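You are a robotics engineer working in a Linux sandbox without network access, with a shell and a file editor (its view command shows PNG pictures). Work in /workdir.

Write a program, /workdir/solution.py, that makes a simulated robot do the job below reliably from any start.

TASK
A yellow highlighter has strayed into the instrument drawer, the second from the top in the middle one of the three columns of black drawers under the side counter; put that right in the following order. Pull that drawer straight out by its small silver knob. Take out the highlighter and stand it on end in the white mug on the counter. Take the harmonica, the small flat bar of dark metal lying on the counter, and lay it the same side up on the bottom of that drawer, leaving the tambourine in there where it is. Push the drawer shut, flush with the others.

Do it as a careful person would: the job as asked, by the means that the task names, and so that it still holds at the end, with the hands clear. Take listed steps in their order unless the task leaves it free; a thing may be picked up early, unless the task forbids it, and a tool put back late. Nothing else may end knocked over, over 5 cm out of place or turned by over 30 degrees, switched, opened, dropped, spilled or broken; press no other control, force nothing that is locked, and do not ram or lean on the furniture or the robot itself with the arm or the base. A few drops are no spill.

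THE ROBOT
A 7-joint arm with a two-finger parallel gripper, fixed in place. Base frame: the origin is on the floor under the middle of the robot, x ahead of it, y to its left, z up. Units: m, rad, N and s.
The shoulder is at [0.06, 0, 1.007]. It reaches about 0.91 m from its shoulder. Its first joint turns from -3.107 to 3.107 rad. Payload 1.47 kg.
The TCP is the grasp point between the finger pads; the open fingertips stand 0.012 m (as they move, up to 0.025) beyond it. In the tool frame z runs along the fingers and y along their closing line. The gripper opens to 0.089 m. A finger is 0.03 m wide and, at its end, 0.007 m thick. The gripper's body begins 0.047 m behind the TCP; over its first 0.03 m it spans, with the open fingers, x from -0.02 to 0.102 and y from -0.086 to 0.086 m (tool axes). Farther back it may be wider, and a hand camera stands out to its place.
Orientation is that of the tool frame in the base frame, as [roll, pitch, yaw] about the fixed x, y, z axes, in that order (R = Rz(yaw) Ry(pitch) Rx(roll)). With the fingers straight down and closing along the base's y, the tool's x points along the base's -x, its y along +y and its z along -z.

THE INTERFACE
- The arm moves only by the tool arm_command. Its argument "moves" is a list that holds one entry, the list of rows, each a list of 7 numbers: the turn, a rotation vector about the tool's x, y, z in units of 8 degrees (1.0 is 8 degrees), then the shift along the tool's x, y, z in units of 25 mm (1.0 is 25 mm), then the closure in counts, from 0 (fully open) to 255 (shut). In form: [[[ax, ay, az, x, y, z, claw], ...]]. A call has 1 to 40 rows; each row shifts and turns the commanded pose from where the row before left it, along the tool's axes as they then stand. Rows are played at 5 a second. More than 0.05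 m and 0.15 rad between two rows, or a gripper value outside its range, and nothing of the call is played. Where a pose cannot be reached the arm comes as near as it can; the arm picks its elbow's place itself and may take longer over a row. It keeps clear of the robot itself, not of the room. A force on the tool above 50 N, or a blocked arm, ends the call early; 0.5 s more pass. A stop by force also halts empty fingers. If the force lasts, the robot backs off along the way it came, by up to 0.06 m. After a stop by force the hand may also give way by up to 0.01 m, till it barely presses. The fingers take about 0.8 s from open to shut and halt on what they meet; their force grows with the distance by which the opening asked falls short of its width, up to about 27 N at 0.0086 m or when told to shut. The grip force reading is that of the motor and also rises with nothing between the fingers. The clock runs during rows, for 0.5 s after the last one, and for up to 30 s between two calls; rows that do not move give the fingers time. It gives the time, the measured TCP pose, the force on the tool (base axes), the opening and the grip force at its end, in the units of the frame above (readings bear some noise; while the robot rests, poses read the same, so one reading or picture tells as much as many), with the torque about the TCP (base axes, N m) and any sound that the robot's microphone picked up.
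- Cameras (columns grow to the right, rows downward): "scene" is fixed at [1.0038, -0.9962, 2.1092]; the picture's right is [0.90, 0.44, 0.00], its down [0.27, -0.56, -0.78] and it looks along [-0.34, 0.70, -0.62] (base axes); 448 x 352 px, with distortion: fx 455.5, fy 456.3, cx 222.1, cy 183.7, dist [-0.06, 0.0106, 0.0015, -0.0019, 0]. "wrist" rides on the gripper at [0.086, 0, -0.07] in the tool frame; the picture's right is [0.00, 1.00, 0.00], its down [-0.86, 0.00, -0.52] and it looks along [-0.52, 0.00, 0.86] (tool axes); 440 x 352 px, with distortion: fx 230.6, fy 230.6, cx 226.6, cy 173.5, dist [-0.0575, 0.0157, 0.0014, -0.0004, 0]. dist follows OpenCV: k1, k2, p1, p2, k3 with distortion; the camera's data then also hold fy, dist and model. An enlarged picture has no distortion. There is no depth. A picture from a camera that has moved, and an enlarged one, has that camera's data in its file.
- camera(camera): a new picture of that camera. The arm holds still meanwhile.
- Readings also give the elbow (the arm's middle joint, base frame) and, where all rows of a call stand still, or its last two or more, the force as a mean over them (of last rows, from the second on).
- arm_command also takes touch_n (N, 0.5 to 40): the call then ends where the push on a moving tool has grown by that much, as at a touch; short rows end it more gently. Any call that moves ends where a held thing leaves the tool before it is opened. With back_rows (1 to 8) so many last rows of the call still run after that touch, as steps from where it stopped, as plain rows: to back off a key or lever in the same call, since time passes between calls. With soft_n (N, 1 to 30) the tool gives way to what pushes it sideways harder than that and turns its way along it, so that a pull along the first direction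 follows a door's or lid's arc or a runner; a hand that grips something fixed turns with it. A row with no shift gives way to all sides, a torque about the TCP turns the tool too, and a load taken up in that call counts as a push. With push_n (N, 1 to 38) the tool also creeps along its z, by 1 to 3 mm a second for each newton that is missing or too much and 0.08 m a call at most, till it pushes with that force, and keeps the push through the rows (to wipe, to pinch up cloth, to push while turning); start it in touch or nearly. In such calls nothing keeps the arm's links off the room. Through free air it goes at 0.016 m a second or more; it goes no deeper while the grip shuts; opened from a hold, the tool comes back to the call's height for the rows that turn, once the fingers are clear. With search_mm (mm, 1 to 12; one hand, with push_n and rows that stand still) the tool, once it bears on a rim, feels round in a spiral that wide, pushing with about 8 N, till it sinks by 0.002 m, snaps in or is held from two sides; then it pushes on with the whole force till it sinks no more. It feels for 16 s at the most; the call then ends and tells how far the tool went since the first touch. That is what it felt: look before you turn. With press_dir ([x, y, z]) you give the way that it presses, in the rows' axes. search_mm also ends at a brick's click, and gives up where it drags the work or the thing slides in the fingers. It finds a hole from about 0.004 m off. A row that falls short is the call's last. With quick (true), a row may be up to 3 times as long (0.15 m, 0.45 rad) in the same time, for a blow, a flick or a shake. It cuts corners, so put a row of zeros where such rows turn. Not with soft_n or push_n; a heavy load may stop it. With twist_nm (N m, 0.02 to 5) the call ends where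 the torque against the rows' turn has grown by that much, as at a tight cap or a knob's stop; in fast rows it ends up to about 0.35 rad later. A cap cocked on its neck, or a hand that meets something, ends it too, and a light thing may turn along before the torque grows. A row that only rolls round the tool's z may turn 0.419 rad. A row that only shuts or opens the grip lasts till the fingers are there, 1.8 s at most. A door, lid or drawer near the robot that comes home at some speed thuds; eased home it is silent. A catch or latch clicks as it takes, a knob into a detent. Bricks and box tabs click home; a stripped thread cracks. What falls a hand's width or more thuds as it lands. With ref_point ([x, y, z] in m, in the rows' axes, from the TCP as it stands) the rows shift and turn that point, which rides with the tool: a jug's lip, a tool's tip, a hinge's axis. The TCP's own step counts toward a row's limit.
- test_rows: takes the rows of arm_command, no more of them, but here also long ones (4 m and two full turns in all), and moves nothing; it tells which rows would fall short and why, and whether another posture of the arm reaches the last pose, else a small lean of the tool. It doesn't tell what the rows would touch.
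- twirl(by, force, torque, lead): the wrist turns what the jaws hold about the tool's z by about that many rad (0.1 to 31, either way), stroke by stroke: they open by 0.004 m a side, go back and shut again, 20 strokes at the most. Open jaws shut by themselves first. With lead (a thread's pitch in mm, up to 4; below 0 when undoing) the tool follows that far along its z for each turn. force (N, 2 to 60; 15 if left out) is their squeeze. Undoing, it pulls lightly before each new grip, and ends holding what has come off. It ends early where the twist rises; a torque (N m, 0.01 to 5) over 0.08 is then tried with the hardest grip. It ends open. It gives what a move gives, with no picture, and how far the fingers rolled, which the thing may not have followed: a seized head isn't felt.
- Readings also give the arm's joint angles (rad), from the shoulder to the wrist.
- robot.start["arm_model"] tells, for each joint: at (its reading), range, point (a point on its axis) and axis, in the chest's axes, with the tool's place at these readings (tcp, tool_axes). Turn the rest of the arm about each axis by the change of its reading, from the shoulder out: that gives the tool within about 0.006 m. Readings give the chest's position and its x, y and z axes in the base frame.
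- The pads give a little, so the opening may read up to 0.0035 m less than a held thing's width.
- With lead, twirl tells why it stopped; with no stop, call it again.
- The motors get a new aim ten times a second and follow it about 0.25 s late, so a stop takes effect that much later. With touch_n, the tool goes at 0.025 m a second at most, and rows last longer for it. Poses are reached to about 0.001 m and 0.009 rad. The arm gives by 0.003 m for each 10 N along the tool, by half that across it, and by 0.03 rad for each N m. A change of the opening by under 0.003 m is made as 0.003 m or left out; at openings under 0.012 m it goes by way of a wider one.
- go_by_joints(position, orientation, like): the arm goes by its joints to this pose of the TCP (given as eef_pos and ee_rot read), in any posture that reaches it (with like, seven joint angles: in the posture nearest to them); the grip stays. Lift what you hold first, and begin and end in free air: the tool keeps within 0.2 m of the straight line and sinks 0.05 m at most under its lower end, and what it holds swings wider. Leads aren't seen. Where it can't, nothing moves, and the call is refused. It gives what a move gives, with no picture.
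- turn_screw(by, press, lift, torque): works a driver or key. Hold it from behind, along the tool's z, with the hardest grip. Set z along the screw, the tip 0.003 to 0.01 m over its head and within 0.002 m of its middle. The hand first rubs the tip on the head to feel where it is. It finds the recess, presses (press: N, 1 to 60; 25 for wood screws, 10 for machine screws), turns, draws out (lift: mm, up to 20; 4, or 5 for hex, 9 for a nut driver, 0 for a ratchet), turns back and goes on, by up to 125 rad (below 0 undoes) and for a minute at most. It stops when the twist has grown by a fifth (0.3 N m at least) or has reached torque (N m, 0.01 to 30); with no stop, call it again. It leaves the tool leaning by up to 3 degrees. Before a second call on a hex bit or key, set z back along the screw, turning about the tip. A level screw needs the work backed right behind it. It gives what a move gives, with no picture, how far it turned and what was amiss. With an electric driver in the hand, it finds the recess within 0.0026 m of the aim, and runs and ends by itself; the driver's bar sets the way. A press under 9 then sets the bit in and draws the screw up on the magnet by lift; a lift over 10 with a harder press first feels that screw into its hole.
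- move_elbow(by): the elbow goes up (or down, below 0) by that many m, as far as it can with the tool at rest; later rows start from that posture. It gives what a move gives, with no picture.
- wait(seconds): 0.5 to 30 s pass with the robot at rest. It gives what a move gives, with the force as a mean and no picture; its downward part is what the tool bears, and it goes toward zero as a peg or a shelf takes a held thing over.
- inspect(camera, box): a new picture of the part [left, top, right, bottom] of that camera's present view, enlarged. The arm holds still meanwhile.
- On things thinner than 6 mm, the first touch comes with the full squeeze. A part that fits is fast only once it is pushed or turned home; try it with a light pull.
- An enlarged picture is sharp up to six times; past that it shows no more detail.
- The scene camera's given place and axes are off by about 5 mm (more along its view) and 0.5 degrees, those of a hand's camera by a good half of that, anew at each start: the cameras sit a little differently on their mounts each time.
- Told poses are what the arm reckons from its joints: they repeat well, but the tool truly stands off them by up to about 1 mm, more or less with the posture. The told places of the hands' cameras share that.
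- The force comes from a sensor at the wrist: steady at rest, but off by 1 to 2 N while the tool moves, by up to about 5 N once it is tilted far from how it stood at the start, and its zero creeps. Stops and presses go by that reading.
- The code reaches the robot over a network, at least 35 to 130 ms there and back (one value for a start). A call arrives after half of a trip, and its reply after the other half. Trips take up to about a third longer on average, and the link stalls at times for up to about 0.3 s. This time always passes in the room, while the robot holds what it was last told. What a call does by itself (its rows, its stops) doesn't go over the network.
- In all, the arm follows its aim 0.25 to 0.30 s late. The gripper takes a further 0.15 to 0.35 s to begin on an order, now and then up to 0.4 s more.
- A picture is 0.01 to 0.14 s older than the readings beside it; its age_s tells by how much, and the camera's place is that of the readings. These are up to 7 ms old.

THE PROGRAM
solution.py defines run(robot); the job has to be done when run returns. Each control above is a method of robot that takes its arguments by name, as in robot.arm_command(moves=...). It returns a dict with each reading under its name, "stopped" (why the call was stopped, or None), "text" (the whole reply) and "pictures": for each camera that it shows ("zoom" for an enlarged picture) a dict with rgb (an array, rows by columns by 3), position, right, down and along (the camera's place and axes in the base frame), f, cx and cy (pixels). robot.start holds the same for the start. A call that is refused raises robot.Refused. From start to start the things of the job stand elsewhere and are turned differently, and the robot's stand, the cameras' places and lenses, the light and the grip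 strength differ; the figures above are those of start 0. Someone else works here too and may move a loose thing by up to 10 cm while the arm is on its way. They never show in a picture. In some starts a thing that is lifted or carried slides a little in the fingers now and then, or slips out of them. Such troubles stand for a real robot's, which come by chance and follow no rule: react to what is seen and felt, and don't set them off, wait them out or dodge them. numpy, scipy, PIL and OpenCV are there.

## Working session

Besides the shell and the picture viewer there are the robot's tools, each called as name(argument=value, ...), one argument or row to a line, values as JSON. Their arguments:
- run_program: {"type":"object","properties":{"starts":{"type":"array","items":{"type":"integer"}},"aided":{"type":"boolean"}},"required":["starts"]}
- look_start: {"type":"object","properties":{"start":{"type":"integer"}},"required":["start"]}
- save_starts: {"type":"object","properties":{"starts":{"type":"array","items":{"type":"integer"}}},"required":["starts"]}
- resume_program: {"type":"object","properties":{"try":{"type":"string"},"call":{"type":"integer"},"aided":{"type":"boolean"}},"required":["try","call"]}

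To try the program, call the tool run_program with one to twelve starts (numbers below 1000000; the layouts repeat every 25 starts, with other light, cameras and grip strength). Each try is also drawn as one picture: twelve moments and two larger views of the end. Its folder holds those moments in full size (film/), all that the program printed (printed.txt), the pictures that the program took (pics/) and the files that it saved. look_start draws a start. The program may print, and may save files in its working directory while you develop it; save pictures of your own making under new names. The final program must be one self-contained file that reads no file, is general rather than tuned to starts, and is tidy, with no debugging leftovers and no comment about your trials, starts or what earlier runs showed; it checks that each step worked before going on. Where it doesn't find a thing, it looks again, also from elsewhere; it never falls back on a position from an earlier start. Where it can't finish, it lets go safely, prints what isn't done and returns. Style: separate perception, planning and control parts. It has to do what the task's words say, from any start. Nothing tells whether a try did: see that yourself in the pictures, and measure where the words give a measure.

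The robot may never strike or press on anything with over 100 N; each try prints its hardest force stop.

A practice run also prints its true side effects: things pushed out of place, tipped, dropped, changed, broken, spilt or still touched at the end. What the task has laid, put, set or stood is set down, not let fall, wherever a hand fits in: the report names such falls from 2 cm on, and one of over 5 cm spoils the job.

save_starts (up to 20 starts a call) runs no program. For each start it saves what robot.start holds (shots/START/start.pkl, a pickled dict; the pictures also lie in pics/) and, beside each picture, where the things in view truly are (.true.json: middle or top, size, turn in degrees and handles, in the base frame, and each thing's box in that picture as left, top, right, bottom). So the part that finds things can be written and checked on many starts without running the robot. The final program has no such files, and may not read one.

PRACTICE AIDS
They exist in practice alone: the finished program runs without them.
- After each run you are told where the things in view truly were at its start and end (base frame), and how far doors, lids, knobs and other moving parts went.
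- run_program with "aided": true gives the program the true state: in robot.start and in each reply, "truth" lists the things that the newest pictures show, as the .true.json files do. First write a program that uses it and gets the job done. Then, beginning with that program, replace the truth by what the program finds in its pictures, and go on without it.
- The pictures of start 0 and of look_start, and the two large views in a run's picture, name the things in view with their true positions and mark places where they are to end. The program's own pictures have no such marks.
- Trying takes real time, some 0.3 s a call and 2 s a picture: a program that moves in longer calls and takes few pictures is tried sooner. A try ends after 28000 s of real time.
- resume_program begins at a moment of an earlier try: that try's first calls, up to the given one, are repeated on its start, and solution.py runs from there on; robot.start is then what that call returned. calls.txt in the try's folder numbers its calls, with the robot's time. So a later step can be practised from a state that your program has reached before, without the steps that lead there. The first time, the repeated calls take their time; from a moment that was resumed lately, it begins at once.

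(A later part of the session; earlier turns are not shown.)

```bash
cd /workdir; ls; ls src dev runs; wc -l src/* dev/*; cat src/p0_head.py
```

```text
dev
pics
runs
shots
solution.py
src
start0
dev:
__pycache__
base.py
build.sh
cam.py
fake.py
hooks.py
mont.py
show.py
t1.py
t2.py
t3.py
t4.py
t5.py
t6.py
t7.py
t8.py
t9.py
x1.py
x2.py

runs:
002_start1
003_start0
004_start1
005_start1
006_start0
007_start1
007_start11
007_start14
007_start2
007_start3
007_start4
007_start7
007_start8
008_start0
009_start1

src:
p0_head.py
p2_plan.py
p3_control.py
    113 src/p0_head.py
    595 src/p2_plan.py
     86 src/p3_control.py
      0 dev/__pycache__
     45 dev/base.py
      6 dev/build.sh
     40 dev/cam.py
     35 dev/fake.py
     17 dev/hooks.py
     14 dev/mont.py
     12 dev/show.py
     21 dev/t1.py
     17 dev/t2.py
     32 dev/t3.py
     28 dev/t4.py
     19 dev/t5.py
      9 dev/t6.py
     19 dev/t7.py
     16 dev/t8.py
     22 dev/t9.py
     26 dev/x1.py
     80 dev/x2.py
   1252 total
"""Swap a stray highlighter in the instrument drawer for the harmonica on the counter.

The parts, in order: geometry helpers, perception, planning, control, and the job itself.

All but the last layer of control works in the cabinet frame. Its origin is on the floor under the
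knob of the shut instrument drawer, x points into the cabinet, y to the left along it and z up.
The program finds that frame in its pictures; only the shapes of things are written down here.
"""
import itertools
from dataclasses import dataclass

import cv2
import numpy as np
from scipy import ndimage, optimize
from scipy.spatial.transform import Rotation

# Shapes of the furniture, in metres, in the cabinet frame.
COLUMN_PITCH = 0.395
KNOB_HEIGHTS = (0.753, 0.576, 0.399, 0.222)
KNOB_Z = KNOB_HEIGHTS[1]
FRONT_X = 0.023
COUNTER_Z = 0.88
COUNTER_X = (-0.02, 0.41)
DRAWER_TRAVEL = 0.26
DRAWER_FLOOR_Z = 0.504
DRAWER_HALF_WIDTH = 0.173
DRAWER_INSIDE_X = (0.053, 0.35)  # when shut

# Shapes of the loose things.
MUG_RADIUS, MUG_WALL, MUG_HEIGHT, MUG_FLOOR = 0.039, 0.004, 0.095, 0.008
MUG_HANDLE_REACH = 0.077
HARMONICA_SIZE = (0.102, 0.028, 0.021)
HIGHLIGHTER_SIZE = (0.1225, 0.016, 0.016)
TAMBOURINE_RADIUS, TAMBOURINE_HEIGHT = 0.104, 0.048

# The hand.
FULL_OPENING = 0.0889
PAD_HALF_WIDTH = 0.016
HAND_CAMERA = np.array([0.086, 0, -0.07])

X, Y, Z = np.eye(3)


class Trouble(Exception):
    """A step cannot be done, or did not work."""


@dataclass
class Bar:
    """A long thing that lies on a level surface."""
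    centre: np.ndarray
    yaw: float
    size: tuple

    @property
    def ground(self):
        return self.centre[2] - self.size[2] / 2


@dataclass
class Mug:
    foot: np.ndarray  # the middle of its base
    handle_yaw: float


# ======================================================================================
# Geometry
# ======================================================================================

def unit(v):
    v = np.asarray(v, float)
    return v / np.linalg.norm(v, axis=-1, keepdims=True)


def level(angle):
    """The level unit vector at this angle from x."""
    return np.array([np.cos(angle), np.sin(angle), 0.0])


def turn(axis, angle):
    return Rotation.from_rotvec(np.asarray(axis, float) * angle).as_matrix()


def pose(position, axes=np.eye(3)):
    result = np.eye(4)
    result[:3, :3], result[:3, 3] = axes, position
    return result


def shifted(frame, by):
    return pose(frame[:3, 3] + by, frame[:3, :3])


def apply(frame, points):
    return np.asarray(points, float) @ frame[:3, :3].T + frame[:3, 3]


def hand_axes(heading, lean):
    """Fingers leaning from straight down toward a heading, closing level; the camera trails."""
    z = level(heading) * np.sin(lean) - Z * np.cos(lean)
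    y = np.cross(Z, level(heading))
    return np.column_stack([np.cross(y, z), y, z])


def poses_between(start, end, step, swing):
    """Poses on the straight way from start (left out) to end, at most step and swing apart."""
    rotation = Rotation.from_matrix(start[:3, :3].T @ end[:3, :3]).as_rotvec()
    shift = end[:3, 3] - start[:3, 3]
    count = int(np.ceil(max(np.linalg.norm(shift) / step, np.linalg.norm(rotation) / swing, 1)))
    return [pose(start[:3, 3] + shift * t, start[:3, :3] @ turn(rotation, t))
            for t in np.arange(1, count + 1) / count]

wc: dev/__pycache__: Is a directory
```

```bash
cd /workdir; cat src/p2_plan.py
```

```text
# ======================================================================================
# Planning
# ======================================================================================

def ball_chain(start, end, radius, spacing=None):
    """Balls (x, y, z, radius) that fill a rod."""
    start, end = np.asarray(start, float), np.asarray(end, float)
    count = 1 + int(np.ceil(np.linalg.norm(end - start) / (spacing or radius)))
    return [(*point, radius) for point in np.linspace(start, end, count)]


def fingertip_reach(opening):
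    """How far the fingertips stand beyond the TCP; the fingers swing on links."""
    return np.interp(opening, (0, 0.019, 0.037, 0.054, 0.072, 0.089),
                     (0.0237, 0.0247, 0.0242, 0.0222, 0.018, 0.012))


def finger_balls(opening):
    """The two fingers with their links, as balls in the tool frame."""
    tip, half = fingertip_reach(opening), opening / 2
    link_y = np.interp(opening, (0, 0.037, 0.089), (0.046, 0.063, 0.080))
    link_z = np.interp(opening, (0, 0.037, 0.089), (-0.044, -0.050, -0.068))
    balls = []
    for side in (-1, 1):
        for x in (-0.0125, 0.0125):
            y = side * (half + 0.0035)
            balls += ball_chain((x, y, tip - 0.0035), (x, y, tip - 0.037), 0.0036, 0.009)
        y = side * (half + 0.007)
        balls += ball_chain((0, y, tip - 0.014), (0, y, tip - 0.036), 0.008)
        knuckle = (0, side * (half + 0.011), tip - 0.047)
        balls += [(x, *knuckle[1:], 0.008) for x in (-0.008, 0.008)]
        balls += ball_chain(knuckle, (0, side * link_y, link_z), 0.009, 0.012)[1:]
    return np.array(balls)


def palm_balls():
    """The gripper's body, the block on its back and the camera, as balls in the tool frame."""
    balls = ball_chain((0, -0.034, -0.066), (0, 0.034, -0.066), 0.0245)
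    balls += ball_chain((0, -0.025, -0.095), (0, 0.025, -0.095), 0.031)
    balls += ball_chain((0, -0.014, -0.132), (0, 0.014, -0.132), 0.037)
    balls += [(0, 0, -0.168, 0.041), (0, -0.042, -0.165, 0.012)]
    balls += [(-0.04, 0, z, 0.022) for z in (-0.094, -0.11)]
    balls += [(0.093, 0, -0.083, 0.02)] + ball_chain((0.045, 0, -0.118), (0.07, 0, -0.1), 0.01, 0.013)
    return np.array(balls)


class Kinematics:
    """The arm's joints and the balls that cover its links; works on many postures at once."""

    # (joint that carries it, from, to, radius), in the chest's axes with all joints at zero
    LINKS = (
        (1, (0.06, 0.087, 0.0), (0.06, 0.087, 0.11), 0.053),
        (2, (0.06, 0.0, 0.12), (0.06, 0.0, 0.22), 0.052),
        (2, (0.08, 0.0, 0.26), (0.1125, 0.0, 0.293), 0.053),
        (3, (0.1125, -0.08, 0.293), (0.035, -0.08, 0.38), 0.05),
        (3, (0.035, -0.03, 0.39), (0.035, 0.0, 0.48), 0.048),
        (4, (0.035, -0.015, 0.52), (0.035, -0.065, 0.575), 0.046),
        (4, (0.035, -0.065, 0.61), (0.035, -0.06, 0.6355), 0.044),
        (5, (0.035, 0.0, 0.6355), (-0.041, 0.0, 0.6355), 0.046),
        (5, (-0.041, 0.0, 0.66), (-0.041, 0.0, 0.69), 0.043),
        (5, (0.0, 0.0, 0.675), (0.0, 0.0, 0.675), 0.035),
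    )

    def __init__(self, start):
        model = start["arm_model"]
        self.low, self.high = np.array(model["range"]).T
        self.chest = pose(start["chest position"])
        axes, points, undo = [], [], np.eye(4)
        for axis, point, angle in zip(unit(model["axis"]), np.array(model["point"]), model["at"]):
            axes.append(undo[:3, :3] @ axis)
            points.append(apply(undo, point))
            back = turn(axis, -angle)
            undo = undo @ pose(point - back @ point, back)
        self.axes, self.points = np.array(axes), np.array(points)
        self.crosses = np.array([np.cross(np.eye(3), axis) for axis in self.axes])
        tool_axes = Rotation.from_matrix(np.array(model["tool_axes"]).T).as_matrix()
        self.tool = undo @ pose(model["tcp"], tool_axes)
        balls = [(joint, ball) for joint, *rod in self.LINKS for ball in ball_chain(*rod)]
        self.ball_joints = np.array([joint for joint, _ in balls])
        self.balls = np.array([ball for _, ball in balls])
        self.place_base(np.eye(4))

    def place_base(self, base):
        """Says where the robot's base frame lies in the working frame."""
        self.base = base
        self.root = base @ self.chest

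    def links(self, postures):
        angles = np.atleast_2d(postures)[:, :, None, None]
        rotations = (np.eye(3) + np.sin(angles) * self.crosses
                     + (1 - np.cos(angles)) * (self.crosses @ self.crosses))
        frames = np.zeros((len(angles), 7, 4, 4))
        frames[..., :3, :3], frames[..., 3, 3] = rotations, 1
        frames[..., :3, 3] = self.points - np.einsum("njab,jb->nja", rotations, self.points)
        frames[:, 0] = self.root @ frames[:, 0]
        for joint in range(1, 7):
            frames[:, joint] = frames[:, joint - 1] @ frames[:, joint]
        return frames

    def tcp(self, postures):
        return self.links(postures)[:, 6] @ self.tool

    def solve(self, targets, seeds, rounds=30):
        """The postures nearest the seeds that reach the targets, and which of them do."""
        postures = np.array(np.atleast_2d(seeds), float)
        for _ in range(rounds + 1):
            frames = self.links(postures)
            tool = frames[:, 6] @ self.tool
            rotation = targets[..., :3, :3] @ tool[:, :3, :3].transpose(0, 2, 1)
            error = np.hstack([targets[..., :3, 3] - tool[:, :3, 3],
                               0.3 * Rotation.from_matrix(rotation).as_rotvec()])
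            reached = np.linalg.norm(error, axis=1) < 3e-4
            if reached.all():
                break
            axes = np.einsum("njab,jb->nja", frames[..., :3, :3], self.axes)
            points = np.einsum("njab,jb->nja", frames[..., :3, :3], self.points) + frames[..., :3, 3]
            jacobian = np.concatenate([np.cross(axes, tool[:, None, :3, 3] - points), 0.3 * axes], 2)
            gram = jacobian.transpose(0, 2, 1) @ jacobian + 2e-4 * np.eye(6)
            step = (jacobian @ np.linalg.solve(gram, error[..., None]))[..., 0]
            step /= np.maximum(1, np.abs(step).max(1, keepdims=True) / 0.4)
            postures = np.clip(postures + step * ~reached[:, None], self.low, self.high)
        return postures, reached


class Solids:
    """A set of upright boxes, rods and upright rings that tells how far points are from it."""

    def __init__(self, boxes=(), rods=(), rings=()):
        self.boxes, self.rods, self.rings = list(boxes), list(rods), list(rings)

    def __add__(self, other):
        return Solids(self.boxes + other.boxes, self.rods + other.rods, self.rings + other.rings)

    @staticmethod
    def box(xs, ys, zs):
        spans = np.array([xs, ys, zs], float)
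        return Solids(boxes=[(spans.mean(1), np.ptp(spans, axis=1) / 2, 0.0)])

    @staticmethod
    def turned_box(centre, size, yaw):
        return Solids(boxes=[(np.asarray(centre, float), np.asarray(size) / 2, yaw)])

    @staticmethod
    def rod(radius, *points):
        points = np.array(points, float)
        return Solids(rods=[(a, b, radius) for a, b in zip(points, points[1:])])

    @staticmethod
    def ring(centre, radii, zs):
        middle = np.array([centre[0], centre[1], np.mean(zs)])
        return Solids(rings=[(middle, np.mean(radii), np.ptp(radii) / 2, np.ptp(zs) / 2)])

    def distance(self, points):
        x, y, z = np.moveaxis(np.asarray(points, np.float32), -1, 0).copy()
        nearest = np.full(x.shape, np.inf, np.float32)

        def meet(*overs):
            outside = np.sqrt(sum(np.maximum(over, 0) ** 2 for over in overs))
            np.minimum(nearest, outside + np.minimum(np.maximum.reduce(overs), 0), out=nearest)

        for centre, half, yaw in self.boxes:
            (cx, cy, cz), (hx, hy, hz) = centre.tolist(), half.tolist()
            u, v = x - cx, y - cy
            if yaw:
                cos, sin = float(np.cos(yaw)), float(np.sin(yaw))
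                u, v = cos * u + sin * v, cos * v - sin * u
            meet(np.abs(u) - hx, np.abs(v) - hy, np.abs(z - cz) - hz)
        for centre, radius, half_wall, half_height in self.rings:
            cx, cy, cz = centre.tolist()
            meet(np.abs(np.hypot(x - cx, y - cy) - float(radius)) - float(half_wall),
                 np.abs(z - cz) - float(half_height))
        for start, end, radius in self.rods:
            (ax, ay, az), (dx, dy, dz) = start.tolist(), (end - start).tolist()
            u, v, w = x - ax, y - ay, z - az
            t = np.clip((u * dx + v * dy + w * dz) / (dx * dx + dy * dy + dz * dz), 0, 1)
            gap = np.sqrt((u - t * dx) ** 2 + (v - t * dy) ** 2 + (w - t * dz) ** 2) - float(radius)
            np.minimum(nearest, gap, out=nearest)
        return nearest


def stand_solids():
    """The robot's plate, column and camera mast, in the base frame."""
    return (Solids.box((-0.15, 0.17), (-0.145, 0.215), (0.685, 0.74))
            + Solids.rod(0.1, (0, 0, 0), (0, 0, 0.62))
            + Solids.rod(0.032, (-0.095, 0.16, 0.74), (-0.09, 0.18, 1.45))
            + Solids.rod(0.085, (-0.06, 0.17, 1.5), (-0.05, 0.19, 1.52)))


def furniture_solids():
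    """The cabinet, the walls and what stands and hangs by the counter's free stretch."""
    boom_foot, boom_top, boom_knee = (0.315, 0.549, 0.9), (0.226, 0.441, 1.508), (0.011, 0.09, 1.213)
    solids = (Solids.box((FRONT_X, 1), (-1.5, 0.6), (0, COUNTER_Z))
              + Solids.box((COUNTER_X[0], 1), (-1.5, 1), (COUNTER_Z - 0.036, COUNTER_Z))
              + Solids.box((COUNTER_X[1], 1), (-2, 2), (0, 3))
              + Solids.box((-2, 2), (0.81, 2), (0, 3))
              + Solids.box((0.0, 0.155), (-0.12, 0.035), (COUNTER_Z, 1.04))  # water jug
              + Solids.ring((0.076, -0.035), (0, 0.07), (1.04, 1.145))
              + Solids.box((-0.01, 0.4), (-0.7, -0.13), (COUNTER_Z, 1.02))  # mixer
              + Solids.box((0.21, 0.4), (-0.15, 0.06), (COUNTER_Z, 1.25))  # lamp
              + Solids.box((0.07, 0.3), (0.58, 0.8), (COUNTER_Z, 0.95))  # headphones
              + Solids.box((0.26, 0.38), (0.49, 0.61), (COUNTER_Z, 0.9))
              + Solids.rod(0.02, boom_foot, boom_top, boom_knee)
              + Solids.rod(0.028, boom_knee, (-0.03, -0.14, 1.285))
              + Solids.rod(0.018, boom_knee, (-0.025, -0.055, 1.2), (-0.11, -0.26, 1.24))
              + Solids.rod(0.075, (-0.035, -0.19, 1.2), (-0.04, -0.22, 1.38)))  # microphone
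    for y, z in itertools.product((-COLUMN_PITCH, 0, COLUMN_PITCH), KNOB_HEIGHTS[:3]):
        if (y, z) != (0, KNOB_Z):
            solids += Solids.rod(0.009, (0, y, z), (FRONT_X, y, z))
    return solids


def drawer_solids(out):
    """The front, sides and bottom of the instrument drawer when it is out so far."""
    front, inside, bottom, rim = FRONT_X - out, DRAWER_INSIDE_X[0] - out, 0.488, 0.634
    solids = (Solids.box((front, front + 0.019), (-0.197, 0.197), (bottom, 0.664))
              + Solids.box((front, inside), (-0.19, 0.19), (bottom, rim))
              + Solids.box((front, 0.3), (-0.19, 0.19), (bottom, DRAWER_FLOOR_Z)))
    for side in (-1, 1):
        solids += Solids.box((front, 0.3), (side * DRAWER_HALF_WIDTH, side * 0.19), (bottom, rim))
    return solids


def mug_solids(mug):
    """The mug's wall and handle, a little enlarged."""
    heights = (COUNTER_Z, COUNTER_Z + MUG_HEIGHT + 0.001)
    length = MUG_HANDLE_REACH + 0.004 - MUG_RADIUS
    middle = mug.foot + level(mug.handle_yaw) * (MUG_RADIUS + length / 2) + Z * 0.05
    return (Solids.ring(mug.foot, (MUG_RADIUS - MUG_WALL - 0.003, MUG_RADIUS + 0.003), heights)
            + Solids.turned_box(middle, (length, 0.024, 0.08), mug.handle_yaw))


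def bar_solid(bar):
    return Solids.turned_box(bar.centre, np.add(bar.size, (0.006, 0.006, 0)), bar.yaw)


def tambourine_solid(centre):
    return Solids.ring(centre, (0, TAMBOURINE_RADIUS),
                       (DRAWER_FLOOR_Z, DRAWER_FLOOR_Z + TAMBOURINE_HEIGHT + 0.002))


def knob_solid(out):
    return Solids.rod(0.009, (-out, 0, KNOB_Z), (FRONT_X - out, 0, KNOB_Z))


@dataclass
class Setting:
    """What a move has to keep clear of, and the state of the hand while it is made."""
    room: Solids
    opening: float
    load: np.ndarray = None  # balls in the tool frame that cover a held thing


@dataclass
class Way:
    """One way to do a step: straight moves through a chain of poses, and how little it is liked."""
    chain: list
    cost: float = 0.0
    detail: object = None


class Planner:
    """Chooses postures and routes that keep the whole arm off the room and off itself."""

    LINK_MARGIN, PALM_MARGIN = 0.012, 0.003
    SELF_MARGIN = 0.02
    LIMIT_MARGIN = 0.12
    WRIST_BACK, WRIST_OFFSET, ARM_STRETCH = 0.247, 0.076, 0.649

    def __init__(self, kinematics):
        self.kinematics = kinematics
        self.stand = stand_solids()
        self.trunk = Solids.rod(0.062, (0.06, 0, 0.76), (0.06, 0, 1.0))
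        self.palm = palm_balls()
        self.random = np.random.default_rng(0)

    def hand_balls(self, setting):
        palm = self.palm + (0, 0, 0, self.PALM_MARGIN)
        parts = [palm, finger_balls(setting.opening)]
        return np.vstack(parts if setting.load is None else parts + [setting.load])

    def hand_room(self, tools, setting):
        """The least gap between the hand and the room, for each pose of the tool."""
        balls = self.hand_balls(setting)
        tools = np.asarray(tools)
        centres = balls[:, :3] @ tools[:, :3, :3].transpose(0, 2, 1) + tools[:, None, :3, 3]
        return (setting.room.distance(centres) - balls[:, 3]).min(1)

    def arm_room(self, postures, setting):
        """The least gap, beyond the margins, of the links to the room and of the robot to itself."""
        arm = self.kinematics
        frames = arm.links(postures)
        carriers = frames[:, arm.ball_joints]
        links = np.einsum("nkab,kb->nka", carriers[..., :3, :3], arm.balls[:, :3]) + carriers[..., :3, 3]
        gap = (setting.room.distance(links) - arm.balls[:, 3]).min(1) - self.LINK_MARGIN

        hand = self.hand_balls(setting)
        hand = np.vstack([hand[:len(self.palm)], hand[len(self.palm)::4] + (0, 0, 0, 0.008)])
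        tools = frames[:, 6] @ arm.tool
        hand_centres = hand[:, :3] @ tools[:, :3, :3].transpose(0, 2, 1) + tools[:, None, :3, 3]
        centres = np.concatenate([links, hand_centres], 1)
        radii = np.concatenate([arm.balls[:, 3], hand[:, 3]])
        joints = np.concatenate([arm.ball_joints, np.full(len(hand), 6)])
        in_base = apply(np.linalg.inv(arm.base), centres)
        own = (self.stand.distance(in_base) - radii).min(1)
        own = np.minimum(own, (self.trunk.distance(in_base[:, joints > 2]) - radii[joints > 2]).min(1))
        for near, far, allowance in ((joints <= 2, joints >= 4, 0), (joints == 4, joints == 6, 0.015)):
            apart = np.linalg.norm(centres[:, near, None] - centres[:, None, far], axis=-1)
            own = np.minimum(own, (apart - radii[near, None] - radii[far]).min((1, 2)) + allowance)
< truncated lines 309-312 >
...rm_room(postures, setting),
                          self.hand_room(self.kinematics.tcp(postures), setting))

    def seeds(self, target, count):
        """Postures with the elbow up, spread round the bearing of a target."""
        place = apply(np.linalg.inv(self.kinematics.root), target[:3, 3])
        seeds = self.random.uniform((-1.6, -0.9, -1.6, 0.5, -3, -1, -3), (1.6, 1.5, 1.6, 2.4, 3, 2.4, 3),
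                                    (count, 7))
        seeds[:, 0] += np.arctan2(place[1], place[0] - 0.06)
        return np.clip(seeds, self.kinematics.low, self.kinematics.high)

    def strain(self, postures):
        """How awkward postures are: near a joint's end, stretched out, or with the elbow down."""
        arm = self.kinematics
        spare = np.minimum(postures - arm.low, arm.high - postures)
        cost = (np.maximum(0, 1 - spare / 0.45) ** 2).sum(1)
        cost += 10.0 * (spare.min(1) < self.LIMIT_MARGIN)
        cost += np.maximum(0, 1 - (postures[:, 3] - 0.4) / 0.35) ** 2
        return cost + 0.15 * np.maximum(0, np.abs(postures[:, 2]) - 0.9) ** 2

    def follow(self, postures, chain, setting):
        """Plays straight moves through a chain of poses the way the arm does, from each posture.

        Gives the last postures, the least room of the arm on the way and the most strain.
        """
        postures = np.atleast_2d(postures)
        room, strain = self.arm_room(postures, setting), self.strain(postures)
        for start, end in zip(chain, chain[1:]):
            for target in poses_between(start, end, 0.035, 0.14):
                moved, reached = self.kinematics.solve(target, postures, 8)
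                smooth = reached & (np.abs(moved - postures).max(1) < 0.45)
                postures = moved
                room = np.minimum(room, np.where(smooth, self.arm_room(postures, setting), -1))
                strain = np.maximum(strain, self.strain(postures))
        return postures, room, strain

    def postures_for(self, chain, setting, near, count=60):
        """Postures to begin a chain of straight moves in, as (cost, posture), the best first."""
        seeds = np.vstack([near, self.seeds(chain[0], count)])
        postures, reached = self.kinematics.solve(chain[0], seeds)
        postures = postures[reached]
        if len(postures):
            postures = postures[(self.arm_room(postures, setting) > 0) & (self.strain(postures) < 10)]
        if not len(postures):
            return []
        _, room, strain = self.follow(postures, chain, setting)
        cost = (strain + 2 * np.maximum(0, 1 - room / 0.035) ** 2
                + 0.06 * np.linalg.norm(postures - near, axis=1))
        return [(cost[i], postures[i]) for i in np.argsort(cost) if room[i] > 0 and strain[i] < 10]

    def wrist_fits(self, tools, setting):
        """A quick test for each pose of the tool: the wrist is in reach and clear of the room."""
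        tools = np.asarray(tools)
        wrists = tools[:, :3, 3] - self.WRIST_BACK * tools[:, :3, 2]
        offsets = wrists - apply(self.kinematics.root, self.kinematics.points[1])
        along = np.einsum("na,na->n", offsets, tools[:, :3, 2])
        across = np.sqrt(np.maximum(0, (offsets ** 2).sum(1) - along ** 2))
        return ((np.hypot(along, across - self.WRIST_OFFSET) < self.ARM_STRETCH)
                & (setting.room.distance(wrists) > 0.046 + self.LINK_MARGIN))

    def hand_fits(self, ways, setting):
        """The ways in which the hand touches nothing, the tight ones made dearer, the best first."""
        if not ways:
            return []
        corners = np.array([way.chain for way in ways]).reshape(-1, 4, 4)
        good = self.wrist_fits(corners, setting)
        good[good] = self.hand_room(corners[good], setting) > 0
        fitting = []
        for way in itertools.compress(ways, good.reshape(len(ways), -1).all(1)):
            poses = np.array(way.chain[:1] + [between for start, end in zip(way.chain, way.chain[1:])
                                              for between in poses_between(start, end, 0.012, 0.1)])
            raised = poses.copy()
            raised[:, 2, 3] += 0.012
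            room, beside = self.hand_room(np.concatenate([poses, raised]), setting).reshape(2, -1).min(1)
            if room > 0:
                tightness = 3 * max(0, 1 - beside / 0.012) ** 2
                fitting.append(Way(way.chain, way.cost + tightness, way.detail))
        return sorted(fitting, key=lambda way: way.cost)

    def choices(self, ways, setting, near, wanted=lambda way: True):
        """(way, posture to begin it in) for the ways that the arm can go, the best first."""
        found = []
        for way in itertools.islice(filter(wanted, self.hand_fits(ways, setting)), 150):
            if len(found) >= 24 or (found and way.cost > min(cost for cost, _, _ in found)):
                break
            found += [(way.cost + cost, way, posture)
                      for cost, posture in self.postures_for(way.chain, setting, near)[:2]]
        return [(way, posture) for _, way, posture in sorted(found, key=lambda entry: entry[0])]

    def can_glide(self, posture, chain, setting):
        """Whether straight moves from this posture through the chain are clear and in reach."""
        chain = [self.kinematics.tcp(posture)[0], *chain]
        _, room, strain = self.follow(posture, chain, setting)
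        return room[0] > -0.004 and strain[0] < 10 and bool(self.hand_fits([Way(chain)], setting))

    def clear_test(self, start, goal, setting, margin=0.025):
        """A test of joint moves between start and goal; near these two it asks for less room."""
        ends = np.array([start, goal])
        end_rooms = np.minimum(self.room(ends, setting), margin) - 0.002

        def clear(a, b):
            postures = np.linspace(a, b, 2 + int(np.abs(b - a).max() / 0.03))
            away = np.abs(postures[:, None] - ends).max(2)
            needed = np.minimum(margin, (end_rooms + 0.03 * away).min(1))
            return all((self.room(postures[part], setting) >= needed[part]).all()
                       for part in (slice(None, None, 6), slice(None)))

        return clear

    def guided_route(self, start, goal, places, setting):
        """Like route, but the tool passes near the given places; None if that cannot be had."""
        arm, clear = self.kinematics, self.clear_test(start, goal, setting, 0.018)
        places = np.array([arm.tcp(start)[0, :3, 3], *places, arm.tcp(goal)[0, :3, 3]])
        lengths = np.cumsum(np.linalg.norm(np.diff(places, axis=0), axis=1))
        shares = lengths[:-1, None] / lengths[-1]
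        for attempt in range(60):
            looseness = min(1, attempt / 30)
            pace = shares ** np.exp(self.random.normal(0, 0.7 * looseness, 7))
            detour = np.sin(np.pi * shares) * self.random.normal(0, 0.3 * looseness, 7)
            seeds = start + pace * (goal - start) + detour
            targets = arm.tcp(seeds)
            targets[:, :3, 3] = places[1:-1] + self.random.normal(0, 0.02 * looseness, (len(seeds), 3))
            postures, reached = arm.solve(targets, seeds)
            path = [start, *postures, goal]
            if (reached.all() and self.strain(postures).max() < 10 and self.room(postures, setting).min() > 0
                    and all(clear(a, b) for a, b in zip(path, path[1:]))):
                return path[1:]
        return None

    def route(self, start, goal, setting):
        """Postures from start (left out) to goal, with clear joint moves between them, or None."""
        clear = self.clear_test(start, goal, setting)
        path = [start, goal] if clear(start, goal) else self.search(start, goal, clear)
        if path is None:
            return None
        for _ in range(40 if len(path) > 2 else 0):
            first, last = np.sort(self.random.uniform(0, len(path) - 1, 2))
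            i, j = int(first), int(last)
            a = path[i] + (first - i) * (path[i + 1] - path[i])
            b = path[j] + (last - j) * (path[j + 1] - path[j])
            if i < j and clear(a, b):
                path = path[:i + 1] + [a, b] + path[j + 1:]
        waypoints, i = [], 0
        while i < len(path) - 1:
            i = next(j for j in range(len(path) - 1, i, -1) if j == i + 1 or clear(path[i], path[j]))
            waypoints.append(path[i])
        return waypoints

    def search(self, start, goal, clear):
        """Grows a tree of clear joint moves from either end until the two meet."""
        arm = self.kinematics
        trees = [[[start]], [[goal]]]
        for attempt in range(400):
            grown, other = trees[attempt % 2], trees[1 - attempt % 2]
            spread = 0.35 + attempt / 250
            aim = start + self.random.uniform() * (goal - start) + self.random.normal(0, spread, 7)
            aim = np.clip(aim, arm.low + self.LIMIT_MARGIN, arm.high - self.LIMIT_MARGIN)
            branch = min(grown, key=lambda path: np.linalg.norm(path[-1] - aim))
            tip = branch[-1] + (aim - branch[-1]) * min(1, 0.7 / np.linalg.norm(aim - branch[-1]))
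            if not clear(branch[-1], tip):
                continue
            grown.append(branch + [tip])
            mate = min(other, key=lambda path: np.linalg.norm(path[-1] - tip))
            if clear(tip, mate[-1]):
                path = grown[-1] + mate[::-1]
                return path[::-1] if attempt % 2 else path
        return None


def look_ways(target, heading, slant, distance):
    """Poses from which the hand camera sees a target above the fingers, best from the given side.

    The slant is the angle of the line of sight from straight down.
    """
    sight = unit((-0.37, 0, 0.93))
    ways = []
    for swing, tilt, stretch in itertools.product((0, -0.25, 0.25, -0.5, 0.5, -0.9, 0.9),
                                                  (0, -0.15, 0.15, 0.3, 0.5), (1, 0.85, 1.2)):
        axes = hand_axes(heading + swing, slant + tilt - np.arctan2(-sight[0], sight[2]))
        place = target - axes @ (HAND_CAMERA + sight * distance * stretch)
        ways.append(Way([pose(place, axes)], 2 * abs(swing) + 3 * abs(tilt) + 3 * abs(stretch - 1)))
    return ways


def knob_ways(out_now, out_after):
    """Ways to take the knob from its sides and slide the drawer: before, on, slid, off."""
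    ways = []
    for lean in (0.55, 0.7, 0.85, 1.0):
        axes = hand_axes(0, lean)
        grasp = pose(np.array([-out_now, 0, KNOB_Z]) - axes[:, 2] * 0.013 + axes[:, 0] * 0.003, axes)
        slid, back = shifted(grasp, X * (out_now - out_after)), -axes[:, 2] * 0.06
        ways.append(Way([shifted(grasp, back), grasp, slid, shifted(slid, back)], abs(lean - 0.8)))
    return ways


def bar_grasp(bar, heading, lean, along, camera_leads):
    """The pose that takes a lying bar by its sides, the fingers leaning toward a heading.

    The pads' middle is so far along that heading from the bar's middle, and they end just over the ground.
    """
    axes = hand_axes(heading + np.pi, -lean) if camera_leads else hand_axes(heading, lean)
    tip = fingertip_reach(bar.size[1])
    height = bar.ground + 0.0015 + tip * np.cos(lean) + PAD_HALF_WIDTH * abs(np.sin(lean))
    ahead = along - (height - bar.centre[2]) * np.tan(lean)
    return pose(np.append(bar.centre[:2], height) + level(heading) * ahead, axes)


def bar_frame(bar, heading):
    return pose(bar.centre, turn(Z, heading))


def bar_balls(size, held):
    """Balls that cover a bar whose frame (x along it) is given in the tool frame."""
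    length, width, height = size
    radius, spread = height / 2, (width - height) / 2
    balls = np.array([ball for y in {-spread, spread} for ball in ball_chain(
        (radius - length / 2, y, 0), (length / 2 - radius, y, 0), radius, 1.5 * radius)])
    return np.column_stack([apply(held, balls[:, :3]), balls[:, 3]])


def end_grasp_ways(bar):
    """Ways down to the highlighter's end, leaning toward the other end, which goes into the mug.

    Their detail, as of all grasps, is the held bar's frame in the tool frame.
    """
    ways = []
    for heading, camera_leads, lean, inset in itertools.product(
            (bar.yaw, bar.yaw + np.pi), (False, True), (0.05, 0.1, 0.15, 0.2), (0.016, 0.02)):
        grasp = bar_grasp(bar, heading, lean, inset - bar.size[0] / 2, camera_leads)
        ways.append(Way([shifted(grasp, Z * 0.085), grasp], 3 * abs(lean - 0.15) + 60 * (inset - 0.016),
                        np.linalg.inv(grasp) @ bar_frame(bar, heading)))
    return ways


def middle_grasp_ways(bar, skew=0.0):
    """Ways to take a bar by its sides, best upright and by its middle.

    A hand that comes askew turns the bar square as it shuts.
    """
    ways = []
    for heading, twist, lean, along in itertools.product(
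            (bar.yaw, bar.yaw + np.pi), {-skew, skew}, np.linspace(-1, 1, 11), (0, -0.015, 0.015, -0.03, 0.03)):
        grip = bar.centre + level(heading) * along
        square = Bar(grip - level(heading + twist) * along, heading + twist, bar.size)
        grasp = bar_grasp(square, square.yaw, lean, along, False)
        ways.append(Way([shifted(grasp, -grasp[:3, 2] * 0.07 + Z * 0.01), grasp], 2.5 * abs(lean) + 30 * abs(along),
                        np.linalg.inv(grasp) @ bar_frame(square, square.yaw)))
    return ways


def mug_stand_pose(mug, held, heading):
    """The tool's pose that stands the held highlighter in the mug, the fingers toward a heading."""
    pointing = np.sign(held[2, 2])  # the bar's z points back at the hand
    facing = level(heading) * pointing
    axes = np.column_stack([-Z, np.cross(facing, -Z), facing])
    centre = mug.foot + Z * (MUG_FLOOR + HIGHLIGHTER_SIZE[0] / 2)
    return pose(centre, axes) @ np.linalg.inv(held)


def mug_ways(mug, held):
    """Ways into the mug: a look at it, over it, nearly down in it, and back up."""
    ways = []
    for heading in np.radians(np.arange(-120, 61, 12)):
        stand = mug_stand_pose(mug, held, heading)
        over = shifted(stand, Z * (MUG_HEIGHT - MUG_FLOOR + 0.022))
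        camera_below = stand[2, 0] < 0
        for lean, back in ((0.65, 0.04), (0.8, 0.07)):
            axes = hand_axes(heading, lean) if camera_below else over[:3, :3]
            look = pose(mug.foot + Z * (over[2, 3] - COUNTER_Z) - level(heading) * back, axes)
            ways.append(Way([look, over, shifted(stand, Z * 0.003)], 0.2 * abs(heading + 0.3) + (lean - 0.65), heading))
    return ways


def drawer_lay_ways(held, size, out):
    """Ways to lay a held bar on the drawer's bottom, best lengthwise and in the open."""
    ways = []
    for x, y, yaw in itertools.product(np.arange(0.09, 0.25, 0.015) - out, np.arange(-0.105, 0.106, 0.015),
                                       np.radians((0, 90, 180, 270))):
        bar = Bar(np.array([x, y, DRAWER_FLOOR_Z + size[2] / 2 + 0.003]), yaw, size)
        lay = bar_frame(bar, yaw) @ np.linalg.inv(held)
        ways.append(Way([shifted(lay, Z * 0.15), lay], 2 * abs(x + out - 0.155), bar))
    return ways
```

```bash
cd /workdir; cat src/p3_control.py dev/hooks.py dev/x2.py dev/build.sh
```

```text
# ======================================================================================
# Control
# ======================================================================================

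class Arm:
    """Moves the arm and reads its senses, all in the cabinet frame."""

    TURN_UNIT, SHIFT_UNIT, ROWS_PER_CALL = np.radians(8), 0.025, 40

    def __init__(self, robot):
        self.robot = robot
        self.kinematics = Kinematics(robot.start)
        self.reading = robot.start
        self.claw = 0

    @property
    def base(self):
        return self.kinematics.base

    @property
    def tool(self):
        axes = Rotation.from_euler("xyz", self.reading["ee_rot"]).as_matrix()
        return self.base @ pose(self.reading["eef_pos"], axes)

    @property
    def posture(self):
        return np.array(self.reading["joint angles"])

    @property
    def force(self):
        return self.base[:3, :3] @ self.reading["force"]

    @property
    def opening(self):
        return self.reading["width"]

    def note(self, reading):
        self.reading = reading
        trace(self, reading)  #DEV
        return reading["stopped"]

    def play(self, rows, **options):
        for first in range(0, len(rows), self.ROWS_PER_CALL):
            part = [[float(value) for value in row] for row in rows[first:first + self.ROWS_PER_CALL]]
            stopped = self.note(self.robot.arm_command(moves=[part], **options))
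            if stopped:
                return stopped
        return None

    def glide(self, *targets, step=0.025, swing=0.1, **options):
        """Moves the tool straight through the targets; tells why it stopped early, if it did."""
        rows, here = [], self.tool
        for target in targets:
            for there in poses_between(here, target, step, swing):
                change = np.linalg.inv(here) @ there
                rotation = Rotation.from_matrix(change[:3, :3]).as_rotvec()
                rows.append([*rotation / self.TURN_UNIT, *change[:3, 3] / self.SHIFT_UNIT, self.claw])
                here = there
        return self.play(rows, **options)

    def set_opening(self, opening):
        self.claw = int(round(255 * np.clip(1 - opening / FULL_OPENING, 0, 1)))
        self.play([[0, 0, 0, 0, 0, 0, self.claw]])

    def swing_to(self, posture):
        """Goes to a posture by the joints, in legs short enough to be taken as they are."""
        start = self.posture
        legs = 1
        while self.bow(start, posture, legs) > 0.03:
            legs += 1
        for goal in np.linspace(start, posture, legs + 1)[1:]:
            target = np.linalg.inv(self.base) @ self.kinematics.tcp(goal)[0]
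            stopped = self.note(self.robot.go_by_joints(
                position=target[:3, 3].tolist(), like=goal.tolist(),
                orientation=Rotation.from_matrix(target[:3, :3]).as_euler("xyz").tolist()))
            if np.abs(self.posture - goal).max() > 0.1: log("   JOINT MISS", np.round(self.posture - goal, 3))  #DEV
            if stopped:
                return stopped
        return None

    def bow(self, start, end, legs):
        """How far the tool strays from the chords when a joint move is cut into so many legs."""
        places = self.kinematics.tcp(np.linspace(start, end, 2 * legs + 1))[:, :3, 3]
        return np.linalg.norm(places[1::2] - (places[:-1:2] + places[2::2]) / 2, axis=1).max()


import pickle, time, sys
np.set_printoptions(precision=4, suppress=True, linewidth=220)
SHOTS = []
LOG = open('log.txt', 'w', buffering=1)
def log(*a): print(*a, file=LOG)
def trace(arm, o):
    T = arm.tool
    log('   t=%.1f' % o['clock'], 'p', T[:3, 3], 'z', T[:3, 2].round(2), 'F', arm.force.round(1), 'w', o['width'], o['grip_force'], 'q', np.round(o['joint angles'], 2), o['stopped'] or '', [l for l in o['text'].split('\n') if 'sound' in l or 'heard' in l] or '')
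def things(o):
    return {x['name']: x for x in o.get('truth', [])}
def true_base(o):
    dr = things(o)['centre second drawer']; k = np.array(dr['handles'][0]); a = -unit(dr['axis']); k = k + a * dr['now']
    return np.linalg.inv(pose([k[0], k[1], 0], np.column_stack([a, np.cross(Z, a), Z])))
def keep(arm, o, tag):
    SHOTS.append(dict(tag=tag, pic=list(o['pictures'].values())[0], base=arm.base.copy(), tool=arm.tool, reading={k: v for k, v in arm.reading.items() if k not in ('pictures', 'truth')}, truth=o.get('truth')))
def dump():
    pickle.dump(SHOTS, open('shots.pkl', 'wb'))
class Job:
    def __init__(s,robot):
        s.robot=robot; s.arm=Arm(robot); s.arm.kinematics.place_base(true_base(robot.start)); s.P=Planner(s.arm.kinematics)
        s.T={}; s.see(robot.start); s.fixed=furniture_solids()
    def see(s,o):
        B=s.arm.base; dy=np.arctan2(B[1,0],B[0,0])
        for n,t in things(o).items():
            if n in ('mug','harmonica','highlighter','highlighter cap','tambourine'):
                t=dict(t); t['c']=apply(B,t['centre']); t['y']=np.radians(t['yaw'])+dy
                if n not in s.T or np.linalg.norm(s.T[n]['c']-t['c'])>0.003: log('TRUTH',n,t['c'],round(np.degrees(t['y'])),t['tilt'])
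                s.T[n]=t
    def shot(s,tag,target=None,radius=0.08,cam='wrist'):
        if target is None: o=s.robot.camera(camera=cam)
        else:
            if cam=='wrist': T=s.arm.tool; p=apply(T,(0.086,0,-0.07)); R=np.array([[0,1,0],[-.856,0,-.517],[-.517,0,.856]])@T[:3,:3].T; d=s.robot.start['pictures'][cam]
            else: d=s.robot.start['pictures'][cam]; p=apply(s.arm.base,d['position']); R=np.array([d['right'],d['down'],d['along']])@s.arm.base[:3,:3].T
            q=R@(target-p); u=q[:2]/q[2]*d['f']+(d['cx'],d['cy']); r=radius/q[2]*d['f']; h,w=d['rgb'].shape[:2]
            box=[int(np.clip(u[0]-r*1.25,0,w-20)),int(np.clip(u[1]-r,0,h-20)),int(np.clip(u[0]+r*1.25,20,w)),int(np.clip(u[1]+r,20,h))]
            o=s.robot.inspect(camera=cam,box=box)
        keep(s.arm,o,tag); s.see(o)
    def mug(s):
        t=s.T['mug']; c=t['c']-0.019*level(t['y']); c[2]=COUNTER_Z; return Mug(c,t['y'])
    def harm(s):
        t=s.T['harmonica']; c=t['c'].copy(); c[2]=(COUNTER_Z if c[2]>.8 else DRAWER_FLOOR_Z)+.0105; return Bar(c,t['y'],HARMONICA_SIZE)
    def hl(s):
        a,b=s.T['highlighter']['c'],s.T['highlighter cap']['c']; yaw=np.arctan2(*(b-a)[1::-1]); c=a+level(yaw)*0.0078; c[2]=DRAWER_FLOOR_Z+.008
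        return Bar(c,yaw,HIGHLIGHTER_SIZE)
    def reach(s,ways,S,via=None,SR=None):
        t=time.process_time(); ch=s.P.choices(ways,S,s.arm.posture); log('choices',len(ch),round(time.process_time()-t,2)); SR=SR or S
        for planner in ([lambda q:s.P.guided_route(s.arm.posture,q,via,SR)] if via else [])+[lambda q:s.P.route(s.arm.posture,q,SR)]:
            for way,q in ch[:6]:
                r=planner(q); log(' route',r and len(r),'cost',round(way.cost,2),round(time.process_time()-t,2))
                if r:
                    for q in r:
                        st=s.arm.swing_to(q)
                        if st: raise Trouble(st)
                    return way
        raise Trouble('no way')
    def go(s):
        arm=s.arm; clutter=Solids.box((0,0.35),(0.05,0.5),(0.88,0.98))
        S=Setting(s.fixed+clutter+knob_solid(0),0.089)
        s.reach([Way([pose([-0.25,0.02,0.9],hand_axes(0,0.5))])],S); s.shot('front'); s.shot('scene',cam='scene')
        s.reach(look_ways(np.array([.14,.27,.9]),0.2,0.7,0.38),S); s.shot('survey1')
        s.shot('s1mug',s.T['mug']['c'],0.1);s.shot('s1harm',s.T['harmonica']['c'],0.08)
        s.reach(look_ways(np.array([.14,.25,.9]),-0.8,0.7,0.36),S); s.shot('survey2')
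        s.shot('s2mug',s.T['mug']['c'],0.1);s.shot('s2harm',s.T['harmonica']['c'],0.08)
        arm.set_opening(0.04); log('== open')
        w=s.reach(knob_ways(0,0.26),Setting(s.fixed+clutter,0.04)); s.shot('knob')
        arm.glide(w.chain[1],step=0.015); arm.set_opening(0)
        arm.glide(shifted(w.chain[2],X*0.008),step=0.014); arm.glide(shifted(w.chain[2],-X*0.006),step=0.002,touch_n=6)
        arm.set_opening(0.04); arm.glide(w.chain[3]); s.shot('knob_out')
        room=s.fixed+drawer_solids(0.26)+knob_solid(0.26)
        s.reach([Way([pose([-0.12,0.05,0.74],hand_axes(np.pi,-0.3))])],Setting(room+clutter,0.04)); s.shot('drawer')
        room=room+tambourine_solid(s.T['tambourine']['c']); log('== highlighter')
        w=s.reach(end_grasp_ways(s.hl()),Setting(room+clutter,0.04)); s.shot('hl_pre'); held=w.detail; log('held',held)
        arm.glide(shifted(w.chain[1],Z*0.01),step=0.015); arm.glide(w.chain[1],step=0.003,touch_n=5); arm.set_opening(0); s.shot('hl_grip')
        arm.glide(w.chain[0],step=0.012); s.shot('hl_lift')
        S=Setting(room+mug_solids(s.mug())+bar_solid(s.harm()),0.016,bar_balls(HIGHLIGHTER_SIZE,held))
        w=s.reach(mug_ways(s.mug(),held),S,via=[(-0.14,0.11,0.78),(-0.14,0.14,0.95),(-0.07,0.17,1.1)]); s.shot('mug_look'); s.shot('mug_look_scene',s.mug().foot+Z*.12,.16,'scene')
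        stand=mug_stand_pose(s.mug(),held,w.detail); over=shifted(stand,Z*0.109)
        arm.glide(over,step=0.015); s.shot('mug_over')
        arm.glide(shifted(stand,Z*0.008),step=0.005,touch_n=3); arm.glide(shifted(stand,-Z*0.008),step=0.001,touch_n=2.5); log('stand miss',arm.tool[:3,3]-stand[:3,3]); s.shot('mug_in'); s.shot('mug_in_scene',s.mug().foot+Z*.06,.1,'scene')
        arm.set_opening(0.04); s.shot('mug_rel'); arm.glide(shifted(arm.tool,Z*0.03-level(w.detail)*0.04),over,w.chain[0],step=0.012); s.shot('mug_after'); log('HL',s.T['highlighter']['c'],s.T['highlighter']['tilt'])
        room+=mug_solids(s.mug())+Solids.ring(s.mug().foot,(0,0.045),(0.9,1.015)); log('== harmonica')
        arm.set_opening(0.046)
        for i in range(3):
            h=s.harm(); w=s.reach(middle_grasp_ways(h),Setting(room,0.046)); s.shot('harm_pre'); held=w.detail
            if np.linalg.norm(s.harm().centre-h.centre)<0.004: break
        arm.glide(shifted(w.chain[1],Z*0.01),step=0.015); arm.glide(w.chain[1],step=0.003,touch_n=5); arm.set_opening(0); s.shot('harm_grip')
        arm.glide(w.chain[0],step=0.012); s.shot('harm_lift')
        w=s.reach(drawer_lay_ways(held,HARMONICA_SIZE,0.26),Setting(room,0.046,bar_balls(HARMONICA_SIZE,held)),via=[(-0.05,0.17,1.0),(-0.12,0.14,0.96),(-0.12,0.11,0.8)]); s.shot('lay_pre'); log(w.detail)
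        arm.glide(shifted(w.chain[1],Z*0.008),step=0.012); arm.glide(shifted(w.chain[1],-Z*0.01),step=0.0012,touch_n=2.5); log('lay miss',arm.tool[:3,3]-w.chain[1][:3,3])
        arm.set_opening(0.044); arm.glide(w.chain[0]); s.shot('lay_after'); log('== shut')
        w=s.reach(knob_ways(0.26,0),Setting(s.fixed+clutter,0.044),SR=Setting(room,0.044)); s.shot('knob2')
        arm.glide(w.chain[1],step=0.015); arm.set_opening(0)
        arm.glide(shifted(w.chain[2],-X*0.01),step=0.014); arm.glide(shifted(w.chain[2],X*0.008),step=0.0015,touch_n=6)
        arm.set_opening(0.04); arm.glide(w.chain[3]); s.shot('knob_end')
def run(robot):
    try: Job(robot).go()
    finally: dump()
#!/bin/bash
# usage: build.sh [experiment file]   |   build.sh final
cd /workdir
if [ "$1" = final ]; then cat src/p*.py | grep -v '#DEV' > solution.py
else cat src/p*.py dev/hooks.py $1 > solution.py; fi
python3 -m py_compile solution.py && rm -rf __pycache__
```

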